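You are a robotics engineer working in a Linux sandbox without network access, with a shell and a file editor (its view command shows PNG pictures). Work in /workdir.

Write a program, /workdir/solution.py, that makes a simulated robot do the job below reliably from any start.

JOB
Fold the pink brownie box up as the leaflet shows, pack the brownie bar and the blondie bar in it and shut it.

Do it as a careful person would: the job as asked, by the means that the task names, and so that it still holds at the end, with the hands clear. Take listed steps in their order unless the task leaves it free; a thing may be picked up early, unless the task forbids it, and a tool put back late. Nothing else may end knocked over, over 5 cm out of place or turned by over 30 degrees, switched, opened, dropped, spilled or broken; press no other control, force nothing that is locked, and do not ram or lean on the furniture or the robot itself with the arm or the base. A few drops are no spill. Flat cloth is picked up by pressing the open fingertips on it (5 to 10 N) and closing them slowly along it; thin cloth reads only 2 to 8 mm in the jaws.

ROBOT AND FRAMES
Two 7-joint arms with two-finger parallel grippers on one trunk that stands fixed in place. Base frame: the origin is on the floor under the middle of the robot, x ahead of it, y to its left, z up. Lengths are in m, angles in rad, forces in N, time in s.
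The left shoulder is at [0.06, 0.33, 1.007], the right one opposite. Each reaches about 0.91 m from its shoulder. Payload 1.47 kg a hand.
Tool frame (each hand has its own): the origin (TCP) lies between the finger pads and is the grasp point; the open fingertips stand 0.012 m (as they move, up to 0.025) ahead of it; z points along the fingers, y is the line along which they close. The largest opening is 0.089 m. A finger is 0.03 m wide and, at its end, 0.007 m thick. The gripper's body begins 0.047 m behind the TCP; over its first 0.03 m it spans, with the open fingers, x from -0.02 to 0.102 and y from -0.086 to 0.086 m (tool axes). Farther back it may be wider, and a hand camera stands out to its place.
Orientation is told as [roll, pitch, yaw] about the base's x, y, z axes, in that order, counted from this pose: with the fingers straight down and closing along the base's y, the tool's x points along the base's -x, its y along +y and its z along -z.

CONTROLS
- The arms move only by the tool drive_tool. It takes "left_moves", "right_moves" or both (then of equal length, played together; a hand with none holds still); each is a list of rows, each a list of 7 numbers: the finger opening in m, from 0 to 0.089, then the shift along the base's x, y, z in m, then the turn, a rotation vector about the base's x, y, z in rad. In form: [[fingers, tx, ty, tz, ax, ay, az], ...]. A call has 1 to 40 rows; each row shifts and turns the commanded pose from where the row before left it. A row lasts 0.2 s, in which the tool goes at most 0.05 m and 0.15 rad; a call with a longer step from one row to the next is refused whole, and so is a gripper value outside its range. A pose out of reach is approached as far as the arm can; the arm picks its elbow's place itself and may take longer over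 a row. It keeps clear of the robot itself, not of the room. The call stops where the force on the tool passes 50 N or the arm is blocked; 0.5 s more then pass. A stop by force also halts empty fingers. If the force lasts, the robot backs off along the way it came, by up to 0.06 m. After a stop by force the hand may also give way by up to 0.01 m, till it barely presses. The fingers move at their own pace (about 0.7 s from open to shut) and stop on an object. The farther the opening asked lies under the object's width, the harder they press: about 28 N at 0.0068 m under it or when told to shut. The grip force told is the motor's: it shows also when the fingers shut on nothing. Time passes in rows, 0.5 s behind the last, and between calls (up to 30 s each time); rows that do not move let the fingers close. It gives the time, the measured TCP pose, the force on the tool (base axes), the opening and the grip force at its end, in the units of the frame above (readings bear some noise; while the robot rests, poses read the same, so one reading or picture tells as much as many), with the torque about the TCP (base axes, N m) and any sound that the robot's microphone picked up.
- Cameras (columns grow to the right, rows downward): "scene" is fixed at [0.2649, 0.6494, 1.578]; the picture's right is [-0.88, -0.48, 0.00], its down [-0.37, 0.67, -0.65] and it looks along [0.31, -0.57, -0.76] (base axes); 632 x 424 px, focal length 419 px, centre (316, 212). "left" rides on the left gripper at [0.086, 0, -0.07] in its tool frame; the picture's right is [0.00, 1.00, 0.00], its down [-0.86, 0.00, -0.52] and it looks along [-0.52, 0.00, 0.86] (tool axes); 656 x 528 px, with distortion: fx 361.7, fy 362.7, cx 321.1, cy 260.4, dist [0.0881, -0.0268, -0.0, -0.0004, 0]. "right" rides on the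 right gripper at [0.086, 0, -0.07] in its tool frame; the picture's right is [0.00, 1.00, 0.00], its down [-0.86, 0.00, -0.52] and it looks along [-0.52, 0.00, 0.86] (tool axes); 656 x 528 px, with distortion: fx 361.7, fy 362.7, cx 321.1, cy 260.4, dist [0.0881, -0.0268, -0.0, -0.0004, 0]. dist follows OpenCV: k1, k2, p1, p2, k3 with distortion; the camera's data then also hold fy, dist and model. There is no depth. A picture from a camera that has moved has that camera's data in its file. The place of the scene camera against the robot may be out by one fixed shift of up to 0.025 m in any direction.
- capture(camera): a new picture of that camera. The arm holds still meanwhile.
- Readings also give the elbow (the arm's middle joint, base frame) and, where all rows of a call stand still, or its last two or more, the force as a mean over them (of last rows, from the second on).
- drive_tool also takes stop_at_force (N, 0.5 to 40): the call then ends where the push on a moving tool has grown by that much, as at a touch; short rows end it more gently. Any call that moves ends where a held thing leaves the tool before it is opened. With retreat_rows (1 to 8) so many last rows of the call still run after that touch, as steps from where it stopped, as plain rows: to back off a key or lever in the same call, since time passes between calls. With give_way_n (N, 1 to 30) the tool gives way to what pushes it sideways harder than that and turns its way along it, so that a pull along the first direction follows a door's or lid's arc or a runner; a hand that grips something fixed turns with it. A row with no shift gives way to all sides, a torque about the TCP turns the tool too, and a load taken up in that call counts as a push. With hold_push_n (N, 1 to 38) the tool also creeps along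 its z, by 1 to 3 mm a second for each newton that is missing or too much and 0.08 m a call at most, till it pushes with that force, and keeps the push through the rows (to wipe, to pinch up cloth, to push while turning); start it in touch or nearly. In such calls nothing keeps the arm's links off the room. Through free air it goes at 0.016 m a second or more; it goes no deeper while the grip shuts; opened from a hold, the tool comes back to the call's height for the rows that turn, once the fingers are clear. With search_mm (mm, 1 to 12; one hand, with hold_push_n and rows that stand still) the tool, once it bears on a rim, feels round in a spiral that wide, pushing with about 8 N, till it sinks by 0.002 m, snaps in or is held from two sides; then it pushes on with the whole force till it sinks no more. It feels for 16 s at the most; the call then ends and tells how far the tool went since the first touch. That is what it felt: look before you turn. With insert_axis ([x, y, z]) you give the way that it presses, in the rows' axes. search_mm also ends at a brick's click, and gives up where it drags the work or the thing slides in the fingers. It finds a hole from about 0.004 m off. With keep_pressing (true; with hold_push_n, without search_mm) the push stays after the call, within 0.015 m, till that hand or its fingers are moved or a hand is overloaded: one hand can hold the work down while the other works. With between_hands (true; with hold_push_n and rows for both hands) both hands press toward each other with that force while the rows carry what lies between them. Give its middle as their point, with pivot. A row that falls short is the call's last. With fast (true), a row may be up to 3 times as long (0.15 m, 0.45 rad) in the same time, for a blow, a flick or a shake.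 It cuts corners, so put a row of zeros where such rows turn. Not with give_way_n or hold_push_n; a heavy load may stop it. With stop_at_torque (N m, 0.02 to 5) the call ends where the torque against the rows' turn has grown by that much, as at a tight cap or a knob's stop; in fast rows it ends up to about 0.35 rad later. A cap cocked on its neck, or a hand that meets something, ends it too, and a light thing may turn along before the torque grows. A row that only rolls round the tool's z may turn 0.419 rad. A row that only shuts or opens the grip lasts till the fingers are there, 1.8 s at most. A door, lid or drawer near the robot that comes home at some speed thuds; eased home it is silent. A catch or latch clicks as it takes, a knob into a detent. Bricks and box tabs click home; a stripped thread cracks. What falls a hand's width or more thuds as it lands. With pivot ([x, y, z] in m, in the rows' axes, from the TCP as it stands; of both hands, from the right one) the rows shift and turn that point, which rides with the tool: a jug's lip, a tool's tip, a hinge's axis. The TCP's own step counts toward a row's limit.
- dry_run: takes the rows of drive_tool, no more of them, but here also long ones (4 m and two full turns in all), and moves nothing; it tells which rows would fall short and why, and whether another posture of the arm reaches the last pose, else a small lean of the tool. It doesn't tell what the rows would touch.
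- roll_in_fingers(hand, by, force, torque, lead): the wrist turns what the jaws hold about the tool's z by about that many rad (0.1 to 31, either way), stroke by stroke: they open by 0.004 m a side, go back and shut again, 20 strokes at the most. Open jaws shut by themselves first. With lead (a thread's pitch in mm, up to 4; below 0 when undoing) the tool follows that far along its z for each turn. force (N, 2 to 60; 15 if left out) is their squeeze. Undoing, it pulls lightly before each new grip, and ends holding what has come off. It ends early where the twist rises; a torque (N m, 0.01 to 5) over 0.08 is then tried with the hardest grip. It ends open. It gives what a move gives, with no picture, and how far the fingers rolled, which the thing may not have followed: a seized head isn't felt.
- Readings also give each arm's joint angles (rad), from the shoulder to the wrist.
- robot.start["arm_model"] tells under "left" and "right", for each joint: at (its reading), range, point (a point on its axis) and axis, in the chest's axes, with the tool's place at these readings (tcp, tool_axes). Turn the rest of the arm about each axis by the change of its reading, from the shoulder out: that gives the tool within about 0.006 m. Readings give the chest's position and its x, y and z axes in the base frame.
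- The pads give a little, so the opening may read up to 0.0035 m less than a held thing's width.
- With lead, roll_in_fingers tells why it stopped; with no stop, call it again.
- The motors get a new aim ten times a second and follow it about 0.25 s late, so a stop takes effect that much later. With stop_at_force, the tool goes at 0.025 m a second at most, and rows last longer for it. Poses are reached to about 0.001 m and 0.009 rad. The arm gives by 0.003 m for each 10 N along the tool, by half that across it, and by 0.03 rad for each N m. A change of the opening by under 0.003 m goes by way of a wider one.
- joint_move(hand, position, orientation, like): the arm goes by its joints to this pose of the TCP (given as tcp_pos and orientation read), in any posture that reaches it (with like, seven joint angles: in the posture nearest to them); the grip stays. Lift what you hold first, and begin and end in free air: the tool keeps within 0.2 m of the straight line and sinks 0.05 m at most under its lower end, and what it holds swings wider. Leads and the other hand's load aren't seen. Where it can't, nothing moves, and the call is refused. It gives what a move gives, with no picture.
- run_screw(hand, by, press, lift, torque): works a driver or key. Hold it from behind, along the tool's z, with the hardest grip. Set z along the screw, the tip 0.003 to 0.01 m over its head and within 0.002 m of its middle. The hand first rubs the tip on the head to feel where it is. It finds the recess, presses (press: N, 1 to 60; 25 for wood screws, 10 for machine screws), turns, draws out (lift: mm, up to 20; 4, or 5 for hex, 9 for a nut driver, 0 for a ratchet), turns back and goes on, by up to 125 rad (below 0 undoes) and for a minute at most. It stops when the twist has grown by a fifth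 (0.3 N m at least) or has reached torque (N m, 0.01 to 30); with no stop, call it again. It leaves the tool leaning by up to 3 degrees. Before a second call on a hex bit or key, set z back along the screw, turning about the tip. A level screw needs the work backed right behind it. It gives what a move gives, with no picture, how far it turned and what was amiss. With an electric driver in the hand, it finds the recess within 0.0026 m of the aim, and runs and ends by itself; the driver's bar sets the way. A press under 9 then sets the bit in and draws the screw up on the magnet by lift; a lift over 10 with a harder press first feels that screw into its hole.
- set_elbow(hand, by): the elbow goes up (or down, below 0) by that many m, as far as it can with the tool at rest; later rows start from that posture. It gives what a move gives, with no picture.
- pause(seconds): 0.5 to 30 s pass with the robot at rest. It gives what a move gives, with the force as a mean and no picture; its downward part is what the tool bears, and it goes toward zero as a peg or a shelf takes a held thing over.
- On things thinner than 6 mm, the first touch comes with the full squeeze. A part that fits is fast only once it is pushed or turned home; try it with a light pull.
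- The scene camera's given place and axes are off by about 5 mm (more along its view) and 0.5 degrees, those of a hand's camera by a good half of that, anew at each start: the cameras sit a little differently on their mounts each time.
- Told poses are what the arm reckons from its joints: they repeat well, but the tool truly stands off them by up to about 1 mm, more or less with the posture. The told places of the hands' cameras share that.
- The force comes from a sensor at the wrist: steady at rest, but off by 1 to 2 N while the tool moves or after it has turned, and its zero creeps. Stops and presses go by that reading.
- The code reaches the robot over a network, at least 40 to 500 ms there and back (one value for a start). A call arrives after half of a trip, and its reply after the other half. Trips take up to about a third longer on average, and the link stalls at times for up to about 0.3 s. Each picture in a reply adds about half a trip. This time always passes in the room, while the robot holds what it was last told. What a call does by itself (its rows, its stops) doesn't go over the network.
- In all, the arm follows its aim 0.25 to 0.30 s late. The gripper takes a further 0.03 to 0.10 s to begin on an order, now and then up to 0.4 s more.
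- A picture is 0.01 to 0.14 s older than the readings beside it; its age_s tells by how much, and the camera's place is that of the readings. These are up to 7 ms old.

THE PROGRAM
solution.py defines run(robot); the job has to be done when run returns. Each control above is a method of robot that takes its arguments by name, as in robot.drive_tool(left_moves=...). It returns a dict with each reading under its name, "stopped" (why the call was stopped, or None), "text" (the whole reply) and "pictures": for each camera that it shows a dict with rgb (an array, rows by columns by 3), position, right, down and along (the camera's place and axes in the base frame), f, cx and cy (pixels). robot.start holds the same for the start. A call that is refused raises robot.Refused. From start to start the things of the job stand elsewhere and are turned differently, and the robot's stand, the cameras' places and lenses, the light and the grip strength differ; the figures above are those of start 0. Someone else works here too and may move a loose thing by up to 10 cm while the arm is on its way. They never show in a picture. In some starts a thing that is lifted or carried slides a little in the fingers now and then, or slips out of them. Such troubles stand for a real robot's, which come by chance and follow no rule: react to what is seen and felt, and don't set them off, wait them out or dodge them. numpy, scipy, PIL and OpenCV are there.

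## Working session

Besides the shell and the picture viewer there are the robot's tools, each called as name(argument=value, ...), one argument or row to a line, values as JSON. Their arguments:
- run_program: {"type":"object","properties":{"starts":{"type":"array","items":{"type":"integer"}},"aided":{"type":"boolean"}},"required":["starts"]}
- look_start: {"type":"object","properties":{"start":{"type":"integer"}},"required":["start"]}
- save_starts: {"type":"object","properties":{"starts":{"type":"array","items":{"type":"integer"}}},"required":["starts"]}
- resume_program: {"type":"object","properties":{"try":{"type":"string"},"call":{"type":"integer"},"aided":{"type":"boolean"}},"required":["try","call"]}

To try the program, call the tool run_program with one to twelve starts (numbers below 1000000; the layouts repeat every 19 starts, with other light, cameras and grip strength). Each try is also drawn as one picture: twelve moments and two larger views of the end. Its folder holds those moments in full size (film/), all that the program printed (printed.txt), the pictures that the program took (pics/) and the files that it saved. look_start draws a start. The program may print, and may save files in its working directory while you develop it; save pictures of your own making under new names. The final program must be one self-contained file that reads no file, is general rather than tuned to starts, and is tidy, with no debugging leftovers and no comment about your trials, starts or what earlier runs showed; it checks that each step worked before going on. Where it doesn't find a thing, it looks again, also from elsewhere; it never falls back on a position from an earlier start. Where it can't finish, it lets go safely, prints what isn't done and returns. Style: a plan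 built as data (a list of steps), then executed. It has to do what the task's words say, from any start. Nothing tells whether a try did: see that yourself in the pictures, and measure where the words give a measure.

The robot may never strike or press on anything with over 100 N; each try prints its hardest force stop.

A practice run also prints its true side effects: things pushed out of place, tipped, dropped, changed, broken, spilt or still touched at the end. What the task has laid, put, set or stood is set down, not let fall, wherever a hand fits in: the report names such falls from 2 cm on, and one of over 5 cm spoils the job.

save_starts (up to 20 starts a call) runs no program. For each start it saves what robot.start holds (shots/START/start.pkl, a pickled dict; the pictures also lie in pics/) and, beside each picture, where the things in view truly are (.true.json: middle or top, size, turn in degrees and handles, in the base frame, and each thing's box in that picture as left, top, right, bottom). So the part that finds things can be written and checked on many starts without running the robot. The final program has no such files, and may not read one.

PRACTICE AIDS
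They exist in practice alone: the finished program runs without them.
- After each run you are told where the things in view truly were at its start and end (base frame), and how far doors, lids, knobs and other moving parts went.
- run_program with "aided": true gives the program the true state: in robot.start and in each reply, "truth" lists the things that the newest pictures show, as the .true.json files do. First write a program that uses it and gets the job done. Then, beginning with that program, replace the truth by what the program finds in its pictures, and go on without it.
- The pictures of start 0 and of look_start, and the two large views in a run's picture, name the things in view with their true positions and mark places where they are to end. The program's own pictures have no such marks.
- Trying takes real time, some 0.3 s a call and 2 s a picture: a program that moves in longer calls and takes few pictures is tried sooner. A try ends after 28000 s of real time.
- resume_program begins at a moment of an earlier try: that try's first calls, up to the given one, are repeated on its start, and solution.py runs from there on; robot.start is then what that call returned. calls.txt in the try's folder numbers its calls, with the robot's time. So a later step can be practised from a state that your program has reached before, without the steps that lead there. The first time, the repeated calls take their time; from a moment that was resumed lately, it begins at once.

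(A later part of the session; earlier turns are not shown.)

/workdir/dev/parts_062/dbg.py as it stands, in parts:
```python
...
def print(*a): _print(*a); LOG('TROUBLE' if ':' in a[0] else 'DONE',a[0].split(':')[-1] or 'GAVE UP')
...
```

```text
truly, parts that move: pink brownie box left front ear turns from 90 (shut) to 0 (open) degrees: -0 at the start, -0.2 to 158.4 on the way, 89.6 at the end; pink brownie box left side turns from 90 (shut) to 0 (open) degrees: -0 at the start, -0 to 133.7 on the way, 89.2 at the end; pink brownie box front wall turns from 90 (shut) to 0 (open) degrees: -0 at the start, -0 to 90.6 on the way, 89.4 at the end; pink brownie box wall top turns from 90 (shut) to 0 (open) degrees: -0 at the start, -0 to 98.3 on the way, 88.2 at the end; pink brownie box left back ear turns from 90 (shut) to 0 (open) degrees: 0 at the start, -0.1 to 158.5 on the way, 90.2 at the end; pink brownie box inner wall turns from 90 (shut) to 0 (open) degrees: 0 at the start, 0 to 110.8 on the way, 90.9 at the end; pink brownie box back wall turns from 90 (shut) to 0 (open) degrees: -0 at the start, -0.1 to 90.6 on the way, 90.5 at the end; pink brownie box right front ear turns from 90 (shut) to 0 (open) degrees: -0 at the start, -0.2 to 158.3 on the way, 89.6 at the end
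The box is folded, packed and shut.

start 60: the program ran to its end; ended at 511 s after 282 calls; force stops 0; side effects: none; picture: runs/062_start60/film.png
truly, at the start (base frame, m): pink brownie box middle [0.606, 0.125, 0.785], turned -25.0 degrees; brownie bar middle [0.682, -0.148, 0.8], turned 123.0 degrees; pink brownie box inside top [0.607, 0.126, 0.787], turned -25.0 degrees; blondie bar middle [0.607, -0.197, 0.8], turned 123.0 degrees; pink brownie box left side middle [0.515, 0.167, 0.785], turned to -0.0 degrees (shut 90.0, open 0.0); pink brownie box left front ear middle [0.47, 0.07, 0.785], turned to -0.0 degrees (shut 90.0, open 0.0); pink brownie box left back ear middle [0.559, 0.263, 0.785], turned to 0.0 degrees (shut 90.0, open 0.0); pink brownie box front wall middle [0.562, 0.029, 0.785], turned to -0.0 degrees (shut 90.0, open 0.0); pink brownie box wall top middle [0.55, 0.004, 0.785], turned to -0.0 degrees (shut 90.0, open 0.0); pink brownie box inner wall middle [0.539, -0.02, 0.785], turned to 0.0 degrees (shut 90.0, open 0.0); pink brownie box back wall middle [0.651, 0.221, 0.785], turned to -0.0 degrees (shut 90.0, open 0.0); serving slab middle [0.644, -0.173, 0.787], turned 123.0 degrees; pink brownie box left lid wing middle [0.612, 0.353, 0.785], turned to 0.0 degrees (shut 90.0, open 0.0); pink brownie box right side middle [0.698, 0.083, 0.785], turned to -0.0 degrees (shut 90.0, open 0.0); pink brownie box right front ear middle [0.652, -0.015, 0.785], turned to -0.0 degrees (shut 90.0, open 0.0); pink brownie box lid middle [0.693, 0.312, 0.785], turned to 0.0 degrees (shut 90.0, open 0.0)
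truly, at the end (base frame, m): pink brownie box middle [0.501, 0.098, 0.785], turned -1.0 degrees; pink brownie box inside top [0.501, 0.1, 0.787], turned -1.0 degrees; pink brownie box wall top middle [0.5, 0.02, 0.833], turned to 89.4 degrees (shut 90.0, open 0.0); pink brownie box front wall middle [0.5, 0.016, 0.809], turned to 89.4 degrees (shut 90.0, open 0.0); pink brownie box left front ear middle [0.453, 0.02, 0.809], turned to 89.6 degrees (shut 90.0, open 0.0); pink brownie box lid flap middle [0.5, 0.027, 0.811], turned to 89.9 degrees (shut 90.0, open 0.0); pink brownie box inner wall middle [0.5, 0.023, 0.809], turned to 89.7 degrees (shut 90.0, open 0.0); pink brownie box lid middle [0.501, 0.103, 0.832], turned to 90.4 degrees (shut 90.0, open 0.0); pink brownie box left lid wing middle [0.428, 0.101, 0.813], turned to 87.7 degrees (shut 90.0, open 0.0); pink brownie box left side middle [0.424, 0.099, 0.809], turned to 89.2 degrees (shut 90.0, open 0.0); pink brownie box right lid wing middle [0.574, 0.099, 0.813], turned to 87.7 degrees (shut 90.0, open 0.0); pink brownie box right side middle [0.578, 0.097, 0.809], turned to 89.2 degrees (shut 90.0, open 0.0); pink brownie box back wall middle [0.502, 0.18, 0.809], turned to 90.5 degrees (shut 90.0, open 0.0); serving slab middle [0.644, -0.173, 0.787], turned 123.0 degrees
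truly, parts that move: pink brownie box left side turns from 90 (shut) to 0 (open) degrees: -0 at the start, -0 to 133.4 on the way, 89.2 at the end; pink brownie box left front ear turns from 90 (shut) to 0 (open) degrees: -0 at the start, -0.2 to 160.6 on the way, 89.6 at the end; pink brownie box left back ear turns from 90 (shut) to 0 (open) degrees: 0 at the start, 0 to 160.5 on the way, 91.5 at the end; pink brownie box front wall turns from 90 (shut) to 0 (open) degrees: -0 at the start, -0.1 to 90.6 on the way, 89.4 at the end; pink brownie box wall top turns from 90 (shut) to 0 (open) degrees: -0 at the start, -0 to 98.4 on the way, 89.4 at the end; pink brownie box inner wall turns from 90 (shut) to 0 (open) degrees: 0 at the start, 0 to 107.2 on the way, 89.7 at the end; pink brownie box back wall turns from 90 (shut) to 0 (open) degrees: -0 at the start, -0.1 to 90.5 on the way, 90.5 at the end; pink brownie box left lid wing turns from 90 (shut) to 0 (open) degrees: 0 at the start, 0 to 105.9 on the way, 87.7 at the end
The box is folded, packed and shut.

start 61: the program ran to its end; ended at 574 s after 293 calls; force stops 0; side effects: none; picture: runs/062_start61/film.png
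truly, at the start (base frame, m): pink brownie box middle [0.489, 0.17, 0.785], turned 35.0 degrees; brownie bar middle [0.477, -0.096, 0.8], turned -85.0 degrees; pink brownie box inside top [0.488, 0.171, 0.787], turned 35.0 degrees; blondie bar middle [0.567, -0.088, 0.8], turned -85.0 degrees; pink brownie box back wall middle [0.429, 0.256, 0.785], turned to -0.0 degrees (shut 90.0, open 0.0); pink brownie box left back ear middle [0.346, 0.198, 0.785], turned to 0.0 degrees (shut 90.0, open 0.0); pink brownie box left side middle [0.407, 0.112, 0.785], turned to 0.0 degrees (shut 90.0, open 0.0); pink brownie box lid middle [0.371, 0.339, 0.785], turned to -0.0 degrees (shut 90.0, open 0.0); pink brownie box right back ear middle [0.511, 0.313, 0.785], turned to 0.0 degrees (shut 90.0, open 0.0); pink brownie box left lid wing middle [0.295, 0.289, 0.785], turned to 0.0 degrees (shut 90.0, open 0.0); pink brownie box right side middle [0.572, 0.227, 0.785], turned to -0.0 degrees (shut 90.0, open 0.0); pink brownie box front wall middle [0.55, 0.083, 0.785], turned to -0.0 degrees (shut 90.0, open 0.0); pink brownie box left front ear middle [0.468, 0.024, 0.785], turned to -0.0 degrees (shut 90.0, open 0.0); pink brownie box right lid wing middle [0.443, 0.393, 0.785], turned to 0.0 degrees (shut 90.0, open 0.0); pink brownie box wall top middle [0.565, 0.06, 0.785], turned to -0.0 degrees (shut 90.0, open 0.0); pink brownie box right front ear middle [0.633, 0.139, 0.785], turned to -0.0 degrees (shut 90.0, open 0.0)
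truly, at the end (base frame, m): pink brownie box middle [0.498, 0.092, 0.785], turned -2.0 degrees; pink brownie box inside top [0.498, 0.094, 0.787], turned -2.0 degrees; pink brownie box wall top middle [0.495, 0.014, 0.833], turned to 88.6 degrees (shut 90.0, open 0.0); pink brownie box front wall middle [0.495, 0.01, 0.809], turned to 89.4 degrees (shut 90.0, open 0.0); pink brownie box left front ear middle [0.447, 0.016, 0.809], turned to 89.6 degrees (shut 90.0, open 0.0); pink brownie box lid flap middle [0.495, 0.021, 0.811], turned to 91.4 degrees (shut 90.0, open 0.0); pink brownie box inner wall middle [0.495, 0.018, 0.81], turned to 90.6 degrees (shut 90.0, open 0.0); pink brownie box lid middle [0.498, 0.097, 0.832], turned to 90.3 degrees (shut 90.0, open 0.0); serving slab middle [0.522, -0.092, 0.787], turned -85.0 degrees; pink brownie box left lid wing middle [0.425, 0.097, 0.813], turned to 87.7 degrees (shut 90.0, open 0.0); pink brownie box left side middle [0.421, 0.095, 0.809], turned to 89.3 degrees (shut 90.0, open 0.0); pink brownie box right lid wing middle [0.571, 0.091, 0.813], turned to 87.7 degrees (shut 90.0, open 0.0); pink brownie box right side middle [0.575, 0.089, 0.809], turned to 89.2 degrees (shut 90.0, open 0.0); pink brownie box back wall middle [0.501, 0.174, 0.809], turned to 90.6 degrees (shut 90.0, open 0.0); leaflet middle [0.887, 0.039, 0.916], turned -94.0 degrees
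truly, parts that move: pink brownie box back wall turns from 90 (shut) to 0 (open) degrees: -0 at the start, -0.1 to 90.6 on the way, 90.6 at the end; pink brownie box left back ear turns from 90 (shut) to 0 (open) degrees: 0 at the start, 0 to 163.2 on the way, 93.1 at the end; pink brownie box left side turns from 90 (shut) to 0 (open) degrees: 0 at the start, 0 to 132.8 on the way, 89.3 at the end; pink brownie box lid turns from 90 (shut) to 0 (open) degrees: -0 at the start, -0.9 to 90.3 on the way, 90.3 at the end; pink brownie box right back ear turns from 90 (shut) to 0 (open) degrees: 0 at the start, -0.9 to 161.2 on the way, 92.2 at the end; pink brownie box left lid wing turns from 90 (shut) to 0 (open) degrees: 0 at the start, 0 to 105.5 on the way, 87.7 at the end; pink brownie box right side turns from 90 (shut) to 0 (open) degrees: -0 at the start, -0 to 134.6 on the way, 89.2 at the end; pink brownie box front wall turns from 90 (shut) to 0 (open) degrees: -0 at the start, -0 to 90.5 on the way, 89.4 at the end
The box is folded, packed and shut.

start 62: the program ran to its end; ended at 763 s after 355 calls; force stops 1, the hardest at 50 N; side effects: none; picture: runs/062_start62/film.png
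truly, at the start (base frame, m): pink brownie box middle [0.471, 0.205, 0.785], turned 3.0 degrees; brownie bar middle [0.664, -0.125, 0.8], turned 72.0 degrees; pink brownie box inside top [0.471, 0.207, 0.787], turned 3.0 degrees; blondie bar middle [0.579, -0.098, 0.8], turned 72.0 degrees; pink brownie box left side middle [0.371, 0.201, 0.785], turned to 0.0 degrees (shut 90.0, open 0.0); pink brownie box left back ear middle [0.366, 0.306, 0.785], turned to 0.0 degrees (shut 90.0, open 0.0); pink brownie box back wall middle [0.467, 0.311, 0.785], turned to -0.0 degrees (shut 90.0, open 0.0); pink brownie box left front ear middle [0.376, 0.093, 0.785], turned to -0.0 degrees (shut 90.0, open 0.0); pink brownie box front wall middle [0.476, 0.1, 0.785], turned to -0.0 degrees (shut 90.0, open 0.0); pink brownie box wall top middle [0.478, 0.072, 0.785], turned to -0.0 degrees (shut 90.0, open 0.0); pink brownie box right side middle [0.572, 0.21, 0.785], turned to -0.0 degrees (shut 90.0, open 0.0); pink brownie box inner wall middle [0.479, 0.045, 0.785], turned to 0.0 degrees (shut 90.0, open 0.0); pink brownie box right back ear middle [0.567, 0.315, 0.785], turned to 0.0 degrees (shut 90.0, open 0.0); pink brownie box right front ear middle [0.577, 0.103, 0.785], turned to -0.0 degrees (shut 90.0, open 0.0); serving slab middle [0.622, -0.112, 0.787], turned 72.0 degrees; pink brownie box left lid wing middle [0.372, 0.41, 0.785], turned to 0.0 degrees (shut 90.0, open 0.0)
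truly, at the end (base frame, m): pink brownie box middle [0.62, 0.033, 0.789], turned 43.0 degrees; brownie bar middle [0.642, 0.053, 0.799], turned 131.0 degrees; pink brownie box inside top [0.618, 0.034, 0.79], turned 43.0 degrees; blondie bar middle [0.597, 0.012, 0.801], turned 135.0 degrees; pink brownie box left lid wing middle [0.468, 0.077, 0.901], turned to 55.5 degrees (shut 90.0, open 0.0); pink brownie box lid flap middle [0.511, 0.155, 0.968], turned to 88.3 degrees (shut 90.0, open 0.0); pink brownie box left side middle [0.564, -0.02, 0.815], turned to 89.0 degrees (shut 90.0, open 0.0); pink brownie box right lid wing middle [0.589, 0.193, 0.896], turned to 46.1 degrees (shut 90.0, open 0.0); pink brownie box left back ear middle [0.53, 0.055, 0.813], turned to 91.8 degrees (shut 90.0, open 0.0); serving slab middle [0.622, -0.112, 0.787], turned 72.0 degrees; pink brownie box lid middle [0.52, 0.143, 0.89], turned to 22.0 degrees (shut 90.0, open 0.0); pink brownie box wall top middle [0.674, -0.023, 0.838], turned to 87.8 degrees (shut 90.0, open 0.0); pink brownie box inner wall middle [0.671, -0.021, 0.814], turned to 91.4 degrees (shut 90.0, open 0.0); pink brownie box front wall middle [0.676, -0.026, 0.814], turned to 89.4 degrees (shut 90.0, open 0.0); pink brownie box back wall middle [0.552, 0.105, 0.804], turned to 44.1 degrees (shut 90.0, open 0.0); pink brownie box right back ear middle [0.603, 0.124, 0.81], turned to 92.5 degrees (shut 90.0, open 0.0)
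truly, parts that move: pink brownie box left side turns from 90 (shut) to 0 (open) degrees: 0 at the start, 0 to 132.7 on the way, 89 at the end; pink brownie box left back ear turns from 90 (shut) to 0 (open) degrees: 0 at the start, 0 to 159 on the way, 91.8 at the end; pink brownie box back wall turns from 90 (shut) to 0 (open) degrees: -0 at the start, -0.1 to 90.6 on the way, 44.1 at the end; pink brownie box left front ear turns from 90 (shut) to 0 (open) degrees: -0 at the start, -0 to 159.2 on the way, 89.6 at the end; pink brownie box front wall turns from 90 (shut) to 0 (open) degrees: -0 at the start, -0 to 91.4 on the way, 89.4 at the end; pink brownie box wall top turns from 90 (shut) to 0 (open) degrees: -0 at the start, -0 to 98.4 on the way, 87.8 at the end; pink brownie box right side turns from 90 (shut) to 0 (open) degrees: -0 at the start, -0 to 133.9 on the way, 89 at the end; pink brownie box inner wall turns from 90 (shut) to 0 (open) degrees: 0 at the start, 0 to 114.8 on the way, 91.4 at the end
roll the inner wall over and lock it: stopped in row 2 (left hand): the force on the tool passed its limit at 50 N (the readings are from after the stop); the commanded pose is now the measured one
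roll the inner wall over and lock it: the tabs did not find their slots
shut the lid: right hand out of reach
shut the lid: the box is not to be seen
shut the lid: the box is not to be seen
shut the lid: the box is not to be seen
Not done: shut the lid

start 63: the program ran to its end; ended at 502 s after 286 calls; force stops 0; side effects: none; picture: runs/062_start63/film.png
truly, at the start (base frame, m): pink brownie box middle [0.65, 0.122, 0.785], turned 11.0 degrees; brownie bar middle [0.602, -0.159, 0.8], turned -93.0 degrees; pink brownie box inside top [0.649, 0.124, 0.787], turned 11.0 degrees; blondie bar middle [0.692, -0.163, 0.8], turned -93.0 degrees; pink brownie box left back ear middle [0.531, 0.206, 0.785], turned to 0.0 degrees (shut 90.0, open 0.0); pink brownie box left side middle [0.551, 0.103, 0.785], turned to -0.0 degrees (shut 90.0, open 0.0); pink brownie box left lid wing middle [0.52, 0.31, 0.785], turned to 0.0 degrees (shut 90.0, open 0.0); pink brownie box back wall middle [0.629, 0.226, 0.785], turned to -0.0 degrees (shut 90.0, open 0.0); serving slab middle [0.647, -0.161, 0.787], turned -93.0 degrees; pink brownie box left front ear middle [0.572, -0.003, 0.785], turned to -0.0 degrees (shut 90.0, open 0.0); pink brownie box lid middle [0.61, 0.325, 0.785], turned to 0.0 degrees (shut 90.0, open 0.0); pink brownie box front wall middle [0.67, 0.018, 0.785], turned to -0.0 degrees (shut 90.0, open 0.0); pink brownie box inner wall middle [0.68, -0.035, 0.785], turned to 0.0 degrees (shut 90.0, open 0.0); pink brownie box lid flap middle [0.591, 0.419, 0.785], turned to 0.0 degrees (shut 90.0, open 0.0); pink brownie box wall top middle [0.675, -0.009, 0.785], turned to -0.0 degrees (shut 90.0, open 0.0); pink brownie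 box right back ear middle [0.728, 0.245, 0.785], turned to 0.0 degrees (shut 90.0, open 0.0)
truly, at the end (base frame, m): pink brownie box middle [0.493, 0.096, 0.785], turned -2.0 degrees; pink brownie box inside top [0.494, 0.097, 0.787], turned -2.0 degrees; pink brownie box wall top middle [0.49, 0.017, 0.833], turned to 88.4 degrees (shut 90.0, open 0.0); pink brownie box front wall middle [0.49, 0.014, 0.809], turned to 89.4 degrees (shut 90.0, open 0.0); pink brownie box left front ear middle [0.443, 0.019, 0.809], turned to 89.6 degrees (shut 90.0, open 0.0); pink brownie box lid flap middle [0.49, 0.025, 0.811], turned to 91.3 degrees (shut 90.0, open 0.0); pink brownie box inner wall middle [0.49, 0.021, 0.81], turned to 90.8 degrees (shut 90.0, open 0.0); pink brownie box lid middle [0.494, 0.1, 0.832], turned to 90.4 degrees (shut 90.0, open 0.0); pink brownie box left lid wing middle [0.421, 0.101, 0.813], turned to 87.7 degrees (shut 90.0, open 0.0); pink brownie box left side middle [0.417, 0.099, 0.809], turned to 89.3 degrees (shut 90.0, open 0.0); pink brownie box right lid wing middle [0.566, 0.094, 0.813], turned to 87.7 degrees (shut 90.0, open 0.0); pink brownie box right side middle [0.57, 0.093, 0.809], turned to 89.3 degrees (shut 90.0, open 0.0); pink brownie box back wall middle [0.497, 0.177, 0.809], turned to 90.6 degrees (shut 90.0, open 0.0); serving slab middle [0.647, -0.161, 0.787], turned -93.0 degrees
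truly, parts that move: pink brownie box left back ear turns from 90 (shut) to 0 (open) degrees: 0 at the start, 0 to 161.8 on the way, 93.1 at the end; pink brownie box left side turns from 90 (shut) to 0 (open) degrees: -0 at the start, -0 to 132.4 on the way, 89.3 at the end; pink brownie box left lid wing turns from 90 (shut) to 0 (open) degrees: 0 at the start, 0 to 106 on the way, 87.7 at the end; pink brownie box back wall turns from 90 (shut) to 0 (open) degrees: -0 at the start, -0.1 to 90.6 on the way, 90.6 at the end; pink brownie box left front ear turns from 90 (shut) to 0 (open) degrees: -0 at the start, -0 to 160.9 on the way, 89.6 at the end; pink brownie box lid turns from 90 (shut) to 0 (open) degrees: 0 at the start, -0.8 to 90.4 on the way, 90.4 at the end; pink brownie box front wall turns from 90 (shut) to 0 (open) degrees: -0 at the start, -0 to 90.6 on the way, 89.4 at the end; pink brownie box inner wall turns from 90 (shut) to 0 (open) degrees: 0 at the start, 0 to 108.4 on the way, 90.8 at the end
The box is folded, packed and shut.

start 64: the program ran to its end; ended at 513 s after 296 calls; force stops 0; side effects: none; picture: runs/062_start64/film.png
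truly, at the start (base frame, m): pink brownie box middle [0.491, 0.127, 0.785], turned -8.0 degrees; brownie bar middle [0.466, -0.186, 0.8], turned 94.0 degrees; pink brownie box inside top [0.492, 0.129, 0.787], turned -8.0 degrees; blondie bar middle [0.376, -0.192, 0.8], turned 94.0 degrees; pink brownie box left back ear middle [0.406, 0.245, 0.785], turned to 0.0 degrees (shut 90.0, open 0.0); pink brownie box left side middle [0.392, 0.14, 0.785], turned to -0.0 degrees (shut 90.0, open 0.0); pink brownie box back wall middle [0.506, 0.232, 0.785], turned to -0.0 degrees (shut 90.0, open 0.0); pink brownie box left lid wing middle [0.43, 0.347, 0.785], turned to 0.0 degrees (shut 90.0, open 0.0); pink brownie box lid middle [0.519, 0.331, 0.785], turned to 0.0 degrees (shut 90.0, open 0.0); pink brownie box left front ear middle [0.377, 0.034, 0.785], turned to -0.0 degrees (shut 90.0, open 0.0); pink brownie box front wall middle [0.477, 0.022, 0.785], turned to -0.0 degrees (shut 90.0, open 0.0); pink brownie box right back ear middle [0.605, 0.218, 0.785], turned to 0.0 degrees (shut 90.0, open 0.0); pink brownie box right side middle [0.591, 0.114, 0.785], turned to -0.0 degrees (shut 90.0, open 0.0); pink brownie box wall top middle [0.474, -0.005, 0.785], turned to -0.0 degrees (shut 90.0, open 0.0); pink brownie box right lid wing middle [0.609, 0.322, 0.785], turned to 0.0 degrees (shut 90.0, open 0.0); pink brownie box inner wall middle [0.47, -0.032, 0.785], turned to 0.0 degrees (shut 90.0, open 0.0)
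truly, at the end (base frame, m): pink brownie box middle [0.47, 0.098, 0.785], turned -2.0 degrees; pink brownie box inside top [0.47, 0.099, 0.787], turned -2.0 degrees; pink brownie box wall top middle [0.467, 0.019, 0.833], turned to 90.7 degrees (shut 90.0, open 0.0); pink brownie box front wall middle [0.467, 0.016, 0.809], turned to 89.4 degrees (shut 90.0, open 0.0); pink brownie box left front ear middle [0.42, 0.021, 0.809], turned to 89.6 degrees (shut 90.0, open 0.0); pink brownie box lid flap middle [0.468, 0.026, 0.811], turned to 89.7 degrees (shut 90.0, open 0.0); pink brownie box inner wall middle [0.467, 0.023, 0.809], turned to 88.4 degrees (shut 90.0, open 0.0); pink brownie box lid middle [0.47, 0.102, 0.832], turned to 90.6 degrees (shut 90.0, open 0.0); pink brownie box left lid wing middle [0.397, 0.102, 0.813], turned to 87.7 degrees (shut 90.0, open 0.0); pink brownie box left side middle [0.393, 0.1, 0.809], turned to 89.3 degrees (shut 90.0, open 0.0); pink brownie box right lid wing middle [0.543, 0.097, 0.813], turned to 87.7 degrees (shut 90.0, open 0.0); pink brownie box right side middle [0.547, 0.095, 0.809], turned to 89.3 degrees (shut 90.0, open 0.0); pink brownie box back wall middle [0.473, 0.179, 0.809], turned to 90.5 degrees (shut 90.0, open 0.0); serving slab middle [0.421, -0.189, 0.787], turned 94.0 degrees; leaflet middle [0.758, 0.061, 0.916], turned -101.0 degrees
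truly, parts that move: pink brownie box left back ear turns from 90 (shut) to 0 (open) degrees: 0 at the start, 0 to 158.9 on the way, 90.5 at the end; pink brownie box left side turns from 90 (shut) to 0 (open) degrees: -0 at the start, -0 to 132.4 on the way, 89.3 at the end; pink brownie box back wall turns from 90 (shut) to 0 (open) degrees: -0 at the start, -0.1 to 90.5 on the way, 90.5 at the end; pink brownie box left lid wing turns from 90 (shut) to 0 (open) degrees: 0 at the start, 0 to 106.7 on the way, 87.7 at the end; pink brownie box lid turns from 90 (shut) to 0 (open) degrees: 0 at the start, -0.8 to 90.6 on the way, 90.6 at the end; pink brownie box left front ear turns from 90 (shut) to 0 (open) degrees: -0 at the start, -0.1 to 162.3 on the way, 89.6 at the end; pink brownie box front wall turns from 90 (shut) to 0 (open) degrees: -0 at the start, -0 to 90.6 on the way, 89.4 at the end; pink brownie box right back ear turns from 90 (shut) to 0 (open) degrees: 0 at the start, -0.7 to 159.4 on the way, 90.8 at the end
pack the blondie bar: stopped in row 6 (right hand): the held thing left the tool; the commanded pose is now the measured one
The box is folded, packed and shut.

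start 65: the program ran to its end; ended at 493 s after 284 calls; force stops 0; side effects: none; picture: runs/062_start65/film.png
truly, at the start (base frame, m): pink brownie box middle [0.483, 0.143, 0.785], turned 6.0 degrees; brownie bar middle [0.514, -0.141, 0.8], turned -82.0 degrees; pink brownie box inside top [0.483, 0.145, 0.787], turned 6.0 degrees; blondie bar middle [0.603, -0.129, 0.8], turned -82.0 degrees; serving slab middle [0.559, -0.135, 0.787], turned -82.0 degrees; pink brownie box inner wall middle [0.501, -0.016, 0.785], turned to 0.0 degrees (shut 90.0, open 0.0); pink brownie box left back ear middle [0.372, 0.237, 0.785], turned to 0.0 degrees (shut 90.0, open 0.0); pink brownie box left side middle [0.383, 0.132, 0.785], turned to -0.0 degrees (shut 90.0, open 0.0); pink brownie box back wall middle [0.471, 0.249, 0.785], turned to -0.0 degrees (shut 90.0, open 0.0); pink brownie box wall top middle [0.498, 0.011, 0.785], turned to -0.0 degrees (shut 90.0, open 0.0); pink brownie box left front ear middle [0.396, 0.025, 0.785], turned to -0.0 degrees (shut 90.0, open 0.0); pink brownie box front wall middle [0.495, 0.038, 0.785], turned to -0.0 degrees (shut 90.0, open 0.0); pink brownie box left lid wing middle [0.37, 0.341, 0.785], turned to 0.0 degrees (shut 90.0, open 0.0); pink brownie box lid middle [0.46, 0.348, 0.785], turned to 0.0 degrees (shut 90.0, open 0.0); pink brownie box right back ear middle [0.571, 0.259, 0.785], turned to 0.0 degrees (shut 90.0, open 0.0); pink brownie box right side middle [0.583, 0.155, 0.785], turned to -0.0 degrees (shut 90.0, open 0.0)
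truly, at the end (base frame, m): pink brownie box middle [0.494, 0.094, 0.785], turned -4.0 degrees; pink brownie box inside top [0.494, 0.096, 0.787], turned -4.0 degrees; pink brownie box wall top middle [0.489, 0.016, 0.833], turned to 92.3 degrees (shut 90.0, open 0.0); pink brownie box front wall middle [0.489, 0.013, 0.809], turned to 89.4 degrees (shut 90.0, open 0.0); pink brownie box left front ear middle [0.442, 0.019, 0.809], turned to 89.6 degrees (shut 90.0, open 0.0); pink brownie box inner wall middle [0.489, 0.02, 0.809], turned to 86.9 degrees (shut 90.0, open 0.0); pink brownie box lid flap middle [0.489, 0.023, 0.809], turned to 90.7 degrees (shut 90.0, open 0.0); pink brownie box lid middle [0.495, 0.099, 0.831], turned to 91.1 degrees (shut 90.0, open 0.0); pink brownie box left lid wing middle [0.422, 0.101, 0.812], turned to 87.7 degrees (shut 90.0, open 0.0); pink brownie box left side middle [0.418, 0.1, 0.809], turned to 89.4 degrees (shut 90.0, open 0.0); pink brownie box right lid wing middle [0.567, 0.091, 0.812], turned to 87.7 degrees (shut 90.0, open 0.0); pink brownie box right side middle [0.571, 0.089, 0.809], turned to 89.4 degrees (shut 90.0, open 0.0); serving slab middle [0.559, -0.135, 0.787], turned -82.0 degrees; pink brownie box back wall middle [0.5, 0.175, 0.809], turned to 90.5 degrees (shut 90.0, open 0.0); leaflet middle [0.845, 0.156, 0.916], turned -79.0 degrees
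truly, parts that move: pink brownie box inner wall turns from 90 (shut) to 0 (open) degrees: 0 at the start, 0 to 108.9 on the way, 86.9 at the end; pink brownie box left back ear turns from 90 (shut) to 0 (open) degrees: 0 at the start, -0.6 to 159.4 on the way, 90.9 at the end; pink brownie box left side turns from 90 (shut) to 0 (open) degrees: -0 at the start, -0 to 134.5 on the way, 89.4 at the end; pink brownie box back wall turns from 90 (shut) to 0 (open) degrees: -0 at the start, -0.1 to 90.6 on the way, 90.5 at the end; pink brownie box wall top turns from 90 (shut) to 0 (open) degrees: -0 at the start, -0 to 98 on the way, 92.3 at the end; pink brownie box left front ear turns from 90 (shut) to 0 (open) degrees: -0 at the start, -0.6 to 160.3 on the way, 89.6 at the end; pink brownie box front wall turns from 90 (shut) to 0 (open) degrees: -0 at the start, -0 to 90.6 on the way, 89.4 at the end; pink brownie box left lid wing turns from 90 (shut) to 0 (open) degrees: 0 at the start, 0 to 107.2 on the way, 87.7 at the end
The box is folded, packed and shut.

start 66: the program ran to its end; ended at 539 s after 307 calls; force stops 1, the hardest at 50 N; side effects: none; picture: runs/062_start66/film.png
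truly, at the start (base frame, m): pink brownie box middle [0.369, 0.223, 0.785], turned 11.0 degrees; brownie bar middle [0.354, -0.059, 0.8], turned -77.0 degrees; pink brownie box inside top [0.369, 0.225, 0.787], turned 11.0 degrees; blondie bar middle [0.442, -0.039, 0.8], turned -77.0 degrees; serving slab middle [0.398, -0.049, 0.787], turned -77.0 degrees; pink brownie box inner wall middle [0.399, 0.066, 0.785], turned to 0.0 degrees (shut 90.0, open 0.0); pink brownie box wall top middle [0.394, 0.092, 0.785], turned to -0.0 degrees (shut 90.0, open 0.0); pink brownie box front wall middle [0.389, 0.119, 0.785], turned to -0.0 degrees (shut 90.0, open 0.0); pink brownie box right front ear middle [0.488, 0.136, 0.785], turned to -0.0 degrees (shut 90.0, open 0.0); pink brownie box back wall middle [0.35, 0.327, 0.785], turned to -0.0 degrees (shut 90.0, open 0.0); pink brownie box right back ear middle [0.449, 0.345, 0.785], turned to 0.0 degrees (shut 90.0, open 0.0); pink brownie box left front ear middle [0.29, 0.099, 0.785], turned to -0.0 degrees (shut 90.0, open 0.0); pink brownie box right side middle [0.468, 0.242, 0.785], turned to -0.0 degrees (shut 90.0, open 0.0); pink brownie box left back ear middle [0.251, 0.308, 0.785], turned to 0.0 degrees (shut 90.0, open 0.0); pink brownie box left side middle [0.27, 0.205, 0.785], turned to -0.0 degrees (shut 90.0, open 0.0); pink brownie box lid middle [0.331, 0.426, 0.785], turned to 0.0 degrees (shut 90.0, open 0.0)
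truly, at the end (base frame, m): pink brownie box middle [0.494, 0.148, 0.785], turned -2.0 degrees; pink brownie box inside top [0.494, 0.149, 0.787], turned -2.0 degrees; pink brownie box wall top middle [0.492, 0.069, 0.833], turned to 92.2 degrees (shut 90.0, open 0.0); pink brownie box front wall middle [0.491, 0.066, 0.809], turned to 89.4 degrees (shut 90.0, open 0.0); pink brownie box left front ear middle [0.444, 0.071, 0.809], turned to 89.6 degrees (shut 90.0, open 0.0); pink brownie box inner wall middle [0.492, 0.073, 0.809], turned to 87.0 degrees (shut 90.0, open 0.0); pink brownie box lid flap middle [0.492, 0.077, 0.809], turned to 90.8 degrees (shut 90.0, open 0.0); pink brownie box lid middle [0.494, 0.152, 0.831], turned to 91.1 degrees (shut 90.0, open 0.0); pink brownie box left lid wing middle [0.422, 0.152, 0.812], turned to 87.7 degrees (shut 90.0, open 0.0); serving slab middle [0.398, -0.049, 0.787], turned -77.0 degrees; pink brownie box left side middle [0.417, 0.15, 0.809], turned to 89.4 degrees (shut 90.0, open 0.0); pink brownie box right lid wing middle [0.567, 0.147, 0.812], turned to 87.7 degrees (shut 90.0, open 0.0); pink brownie box right side middle [0.571, 0.145, 0.809], turned to 89.4 degrees (shut 90.0, open 0.0); pink brownie box back wall middle [0.497, 0.229, 0.809], turned to 90.6 degrees (shut 90.0, open 0.0); leaflet middle [0.767, 0.146, 0.916], turned -85.0 degrees
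truly, parts that move: pink brownie box inner wall turns from 90 (shut) to 0 (open) degrees: 0 at the start, 0 to 109.2 on the way, 87 at the end; pink brownie box wall top turns from 90 (shut) to 0 (open) degrees: -0 at the start, -0 to 98.3 on the way, 92.2 at the end; pink brownie box front wall turns from 90 (shut) to 0 (open) degrees: -0 at the start, -0.1 to 90.6 on the way, 89.4 at the end; pink brownie box right front ear turns from 90 (shut) to 0 (open) degrees: -0 at the start, -0.3 to 158.5 on the way, 89.6 at the end; pink brownie box back wall turns from 90 (shut) to 0 (open) degrees: -0 at the start, -0.1 to 90.6 on the way, 90.6 at the end; pink brownie box right back ear turns from 90 (shut) to 0 (open) degrees: 0 at the start, -0.3 to 161.8 on the way, 92.2 at the end; pink brownie box left front ear turns from 90 (shut) to 0 (open) degrees: -0 at the start, -0.2 to 159.5 on the way, 89.6 at the end; pink brownie box right side turns from 90 (shut) to 0 (open) degrees: -0 at the start, -0 to 134.3 on the way, 89.4 at the end
slide the blank to where both hands reach it: stopped in row 4 (left hand): the force on the tool passed its limit at 50 N (the readings are from after the stop); the commanded pose is now the measured one
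The box is folded, packed and shut.
```

```bash
cd /workdir; cd runs/062_start62; ls . film; ls pics | grep png | tail -50 | tr '\n' ' '; awk '{printf "%s:%s:%s ",$1,$2,substr($4,1,3)}' calls.txt | tr ' ' '\n' | sed -n '268,325p' | tr '\n' ' '; echo; cd ../062_start59;  awk '{printf "%s:%s:%s ",$1,$2,substr($4,1,3)}' calls.txt | tr ' ' '\n' | sed -n '200,250p' | tr '\n' ' '
```

```text
.:
calls.txt
film
film.png
pics
printed.txt
solution.py

film:
00_0s.png
01_27s.png
02_65s.png
03_98s.png
04_136s.png
05_183s.png
06_250s.png
07_318s.png
08_393s.png
09_488s.png
10_641s.png
11_763s.png
244_left.png 245_right.png 250_left.png 251_right.png 256_left.png 257_right.png 261_left.png 262_right.png 266_left.png 267_right.png 273_left.png 274_right.png 279_left.png 280_right.png 282_left.png 283_right.png 296_left.png 297_right.png 300_left.png 301_right.png 303_left.png 304_right.png 309_left.png 310_right.png 313_left.png 314_right.png 320_right.png 323_left.png 324_right.png 326_left.png 327_right.png 332_left.png 333_right.png 336_left.png 337_right.png 342_right.png 345_left.png 346_right.png 359_left.png 360_right.png 366_left.png 367_right.png 375_left.png 376_right.png 381_left.png 382_right.png 389_left.png 390_right.png 396_left.png 397_right.png 268:600.6:dri 269:601.0:cap 270:601.6:cap 271:605.6:dri 272:606.0:cap 273:606.7:cap 274:608.7:dri 275:610.4:dri 276:612.4:dri 277:616.1:dri 278:617.7:joi 279:618.1:cap 280:619.9:dri 281:624.3:dri 282:624.7:cap 283:625.3:cap 284:627.6:dri 285:628.0:cap 286:628.6:cap 287:630.7:dri 288:632.2:dri 289:634.8:dri 290:636.3:dri 291:636.7:cap 292:637.3:cap 293:641.4:dri 294:641.8:cap 295:642.5:cap 296:644.5:dri 297:646.1:dri 298:648.1:dri 299:651.8:dri 300:652.3:cap 301:656.1:dri 302:658.6:dri 303:659.0:cap 304:659.7:cap 305:662.2:dri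 306:666.6:dri 307:669.0:dri 308:672.4:dri 309:673.7:dri 310:675.1:dri 311:676.4:dri 312:680.5:dri 313:683.5:joi 314:686.5:dri 315:687.9:set 316:688.3:cap 317:688.9:cap 318:694.6:dri 319:696.3:dri 320:697.9:joi 321:699.9:dri 322:701.1:set 323:701.6:cap 324:702.2:cap 325:707.2:dri 
200:401.8:dri 201:407.3:dri 202:410.6:dri 203:410.7:cap 204:410.9:cap 205:415.2:dri 206:419.3:dri 207:419.5:cap 208:419.7:cap 209:421.5:dri 210:421.6:cap 211:421.8:cap 212:423.6:dri 213:424.8:dri 214:426.8:dri 215:428.9:dri 216:429.0:cap 217:429.2:cap 218:432.8:dri 219:432.9:cap 220:433.1:cap 221:434.6:dri 222:435.8:dri 223:437.5:dri 224:441.0:dri 225:441.1:cap 226:442.4:dri 227:446.2:dri 228:446.3:cap 229:446.6:cap 230:448.5:dri 231:448.6:cap 232:448.8:cap 233:450.4:dri 234:451.7:dri 235:454.1:dri 236:456.2:dri 237:456.3:cap 238:456.6:cap 239:460.3:dri 240:460.5:cap 241:460.7:cap 242:462.3:dri 243:463.6:dri 244:465.3:dri 245:468.9:dri 246:469.0:cap 247:472.4:dri 248:474.6:dri 249:474.7:cap 250:474.9:cap 
```

View /workdir/runs/062_start62/film.png

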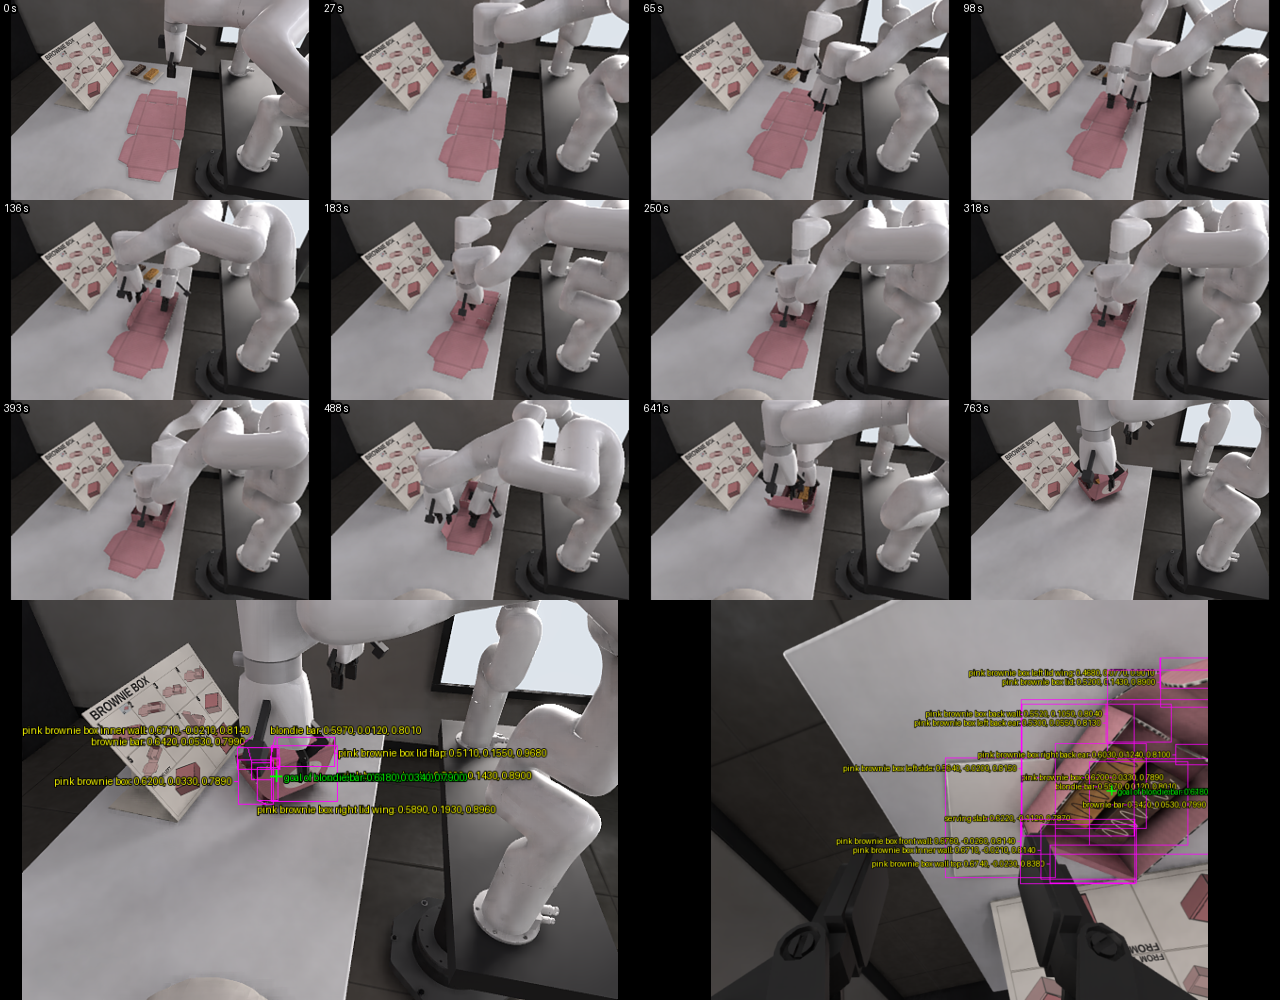

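```bash
cd /workdir/runs; f(){ awk '{printf "%s:%s:%s ",$1,$2,substr($4,1,3)}' $1/calls.txt | tr ' ' '\n' | sed -n "$2p" | tr '\n' ' '; echo; }; f 062_start66 18,50; f 062_start62 100,150
cat > ../solution.py <<'E'
def run(robot):
    print("\n".join(l for l in robot.start["text"].split("\n") if not l.startswith(("chest","truth"))))
E
```

```text
18:28.6:cap 19:39.9:dri 20:41.5:dri 21:42.4:dri 22:43.2:dri 23:46.4:dri 24:46.5:cap 25:46.6:cap 26:48.8:dri 27:50.1:dri 28:51.2:dri 29:52.2:dri 30:53.9:dri 31:55.1:dri 32:56.8:dri 33:57.7:set 34:57.8:cap 35:57.9:cap 36:60.7:dri 37:60.8:cap 38:60.9:cap 39:63.0:dri 40:67.4:dri 41:69.4:dri 42:69.5:cap 43:69.6:cap 44:71.9:dri 45:72.0:cap 46:72.1:cap 47:74.3:dri 48:75.3:dri 49:77.2:dri 50:77.3:cap 
100:241.0:dri 101:245.0:dri 102:249.6:dri 103:251.7:dri 104:252.1:cap 105:252.8:cap 106:257.3:dri 107:260.3:dri 108:260.7:cap 109:261.4:cap 110:267.6:dri 111:271.2:dri 112:272.8:dri 113:278.0:dri 114:279.3:dri 115:280.4:dri 116:282.1:dri 117:283.4:dri 118:284.8:dri 119:287.6:dri 120:289.4:dri 121:291.0:dri 122:293.6:dri 123:294.9:set 124:295.3:cap 125:295.9:cap 126:301.3:dri 127:301.8:cap 128:302.4:cap 129:305.4:dri 130:307.4:dri 131:310.4:dri 132:310.8:cap 133:311.4:cap 134:314.1:dri 135:314.6:cap 136:315.2:cap 137:318.0:dri 138:322.8:dri 139:325.4:dri 140:330.5:dri 141:332.2:dri 142:333.4:dri 143:335.2:dri 144:336.6:dri 145:337.8:dri 146:339.0:dri 147:340.2:dri 148:341.4:dri 149:343.6:dri 150:344.9:dri 
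```

resume_program(
  try="062_start62",
  call=308,
)

```text
start 62: the program ran to its end; ended at 673 s after 0 calls; force stops 1, the hardest at 50 N; side effects: bake box lid is still touched; picture: runs/063_start62/film.png
truly, at the start (base frame, m): pink brownie box middle [0.471, 0.205, 0.785], turned 3.0 degrees; brownie bar middle [0.664, -0.125, 0.8], turned 72.0 degrees; pink brownie box inside top [0.471, 0.207, 0.787], turned 3.0 degrees; blondie bar middle [0.579, -0.098, 0.8], turned 72.0 degrees; pink brownie box left side middle [0.371, 0.201, 0.785], turned to 0.0 degrees (shut 90.0, open 0.0); pink brownie box left back ear middle [0.366, 0.306, 0.785], turned to 0.0 degrees (shut 90.0, open 0.0); pink brownie box back wall middle [0.467, 0.311, 0.785], turned to -0.0 degrees (shut 90.0, open 0.0); pink brownie box left front ear middle [0.376, 0.093, 0.785], turned to -0.0 degrees (shut 90.0, open 0.0); pink brownie box front wall middle [0.476, 0.1, 0.785], turned to -0.0 degrees (shut 90.0, open 0.0); pink brownie box wall top middle [0.478, 0.072, 0.785], turned to -0.0 degrees (shut 90.0, open 0.0); pink brownie box right side middle [0.572, 0.21, 0.785], turned to -0.0 degrees (shut 90.0, open 0.0); pink brownie box inner wall middle [0.479, 0.045, 0.785], turned to 0.0 degrees (shut 90.0, open 0.0); pink brownie box right back ear middle [0.567, 0.315, 0.785], turned to 0.0 degrees (shut 90.0, open 0.0); pink brownie box right front ear middle [0.577, 0.103, 0.785], turned to -0.0 degrees (shut 90.0, open 0.0); serving slab middle [0.622, -0.112, 0.787], turned 72.0 degrees; pink brownie box left lid wing middle [0.372, 0.41, 0.785], turned to 0.0 degrees (shut 90.0, open 0.0)
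truly, at the end (base frame, m): pink brownie box middle [0.492, 0.1, 0.785], turned -2.0 degrees; brownie bar middle [0.526, 0.1, 0.797], turned 89.0 degrees; pink brownie box inside top [0.492, 0.102, 0.787], turned -2.0 degrees; blondie bar middle [0.463, 0.101, 0.797], turned 88.0 degrees; pink brownie box right lid wing middle [0.578, 0.127, 0.895], turned to 45.7 degrees (shut 90.0, open 0.0); pink brownie box left lid wing middle [0.409, 0.131, 0.895], turned to 50.7 degrees (shut 90.0, open 0.0); pink brownie box lid middle [0.494, 0.143, 0.899], turned to 29.5 degrees (shut 90.0, open 0.0); pink brownie box lid flap middle [0.492, 0.087, 0.956], turned to 88.0 degrees (shut 90.0, open 0.0); pink brownie box right side middle [0.569, 0.098, 0.809], turned to 89.1 degrees (shut 90.0, open 0.0); pink brownie box right back ear middle [0.544, 0.176, 0.809], turned to 92.6 degrees (shut 90.0, open 0.0); pink brownie box left side middle [0.415, 0.102, 0.809], turned to 89.1 degrees (shut 90.0, open 0.0); pink brownie box back wall middle [0.495, 0.181, 0.809], turned to 90.6 degrees (shut 90.0, open 0.0); pink brownie box wall top middle [0.49, 0.022, 0.833], turned to 87.8 degrees (shut 90.0, open 0.0); pink brownie box left back ear middle [0.445, 0.179, 0.809], turned to 91.9 degrees (shut 90.0, open 0.0); pink brownie box right front ear middle [0.538, 0.02, 0.81], turned to 89.6 degrees (shut 90.0, open 0.0); pink brownie box left front ear middle [0.442, 0.023, 0.81], turned to 89.6 degrees (shut 90.0, open 0.0)
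truly, parts that move: pink brownie box left side turns from 90 (shut) to 0 (open) degrees: 0 at the start, 0 to 132.7 on the way, 89.1 at the end; pink brownie box left back ear turns from 90 (shut) to 0 (open) degrees: 0 at the start, 0 to 159 on the way, 91.9 at the end; pink brownie box back wall turns from 90 (shut) to 0 (open) degrees: -0 at the start, -0.1 to 90.6 on the way, 90.6 at the end; pink brownie box left front ear turns from 90 (shut) to 0 (open) degrees: -0 at the start, -0 to 159.2 on the way, 89.6 at the end; pink brownie box front wall turns from 90 (shut) to 0 (open) degrees: -0 at the start, -0 to 91.4 on the way, 90.5 at the end; pink brownie box wall top turns from 90 (shut) to 0 (open) degrees: -0 at the start, -0 to 98.4 on the way, 87.8 at the end; pink brownie box right side turns from 90 (shut) to 0 (open) degrees: -0 at the start, -0 to 133.9 on the way, 89.1 at the end; pink brownie box inner wall turns from 90 (shut) to 0 (open) degrees: 0 at the start, 0 to 114.8 on the way, 91.2 at the end
t: 672.4
left_tcp_pos: [0.5623, 0.1331, 0.9377]
left_orientation: [-0.167, -0.504, -1.745]
left_wrist_force: [2.4, 3.2, 6.3]
left_ft_torque: [-0.03, 0.11, -0.1]
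left_gripper_width: 0.0756
left_gripper_force: 0.2
left_joint angles: [-2.234, -0.576, 2.182, 1.627, 0.904, 1.555, 1.112]
left_elbow: [0.2078, 0.2109, 1.236]
right_tcp_pos: [0.3531, 0.1086, 0.9354]
right_orientation: [-0.215, -0.14, 0.203]
right_wrist_force: [0.0, -1.0, -1.0]
right_ft_torque: [0.11, 0.0, 0.01]
right_gripper_width: 0.0
right_gripper_force: 22.6
right_joint angles: [0.438, 0.36, 0.744, 1.768, -0.504, 1.251, -1.972]
right_elbow: [0.171, -0.239, 1.268]
right hand out of reach, approached as far as the arm can: row 11 (row 11: the arm would meet the other arm; short by 0.006 m and 0.035 rad)
left joints allow a turn about the tool's z of: [4.363, 0.0]
right joints allow a turn about the tool's z of: [5.236, -1.396]
stops so far: 1, the hardest at 50 N
```

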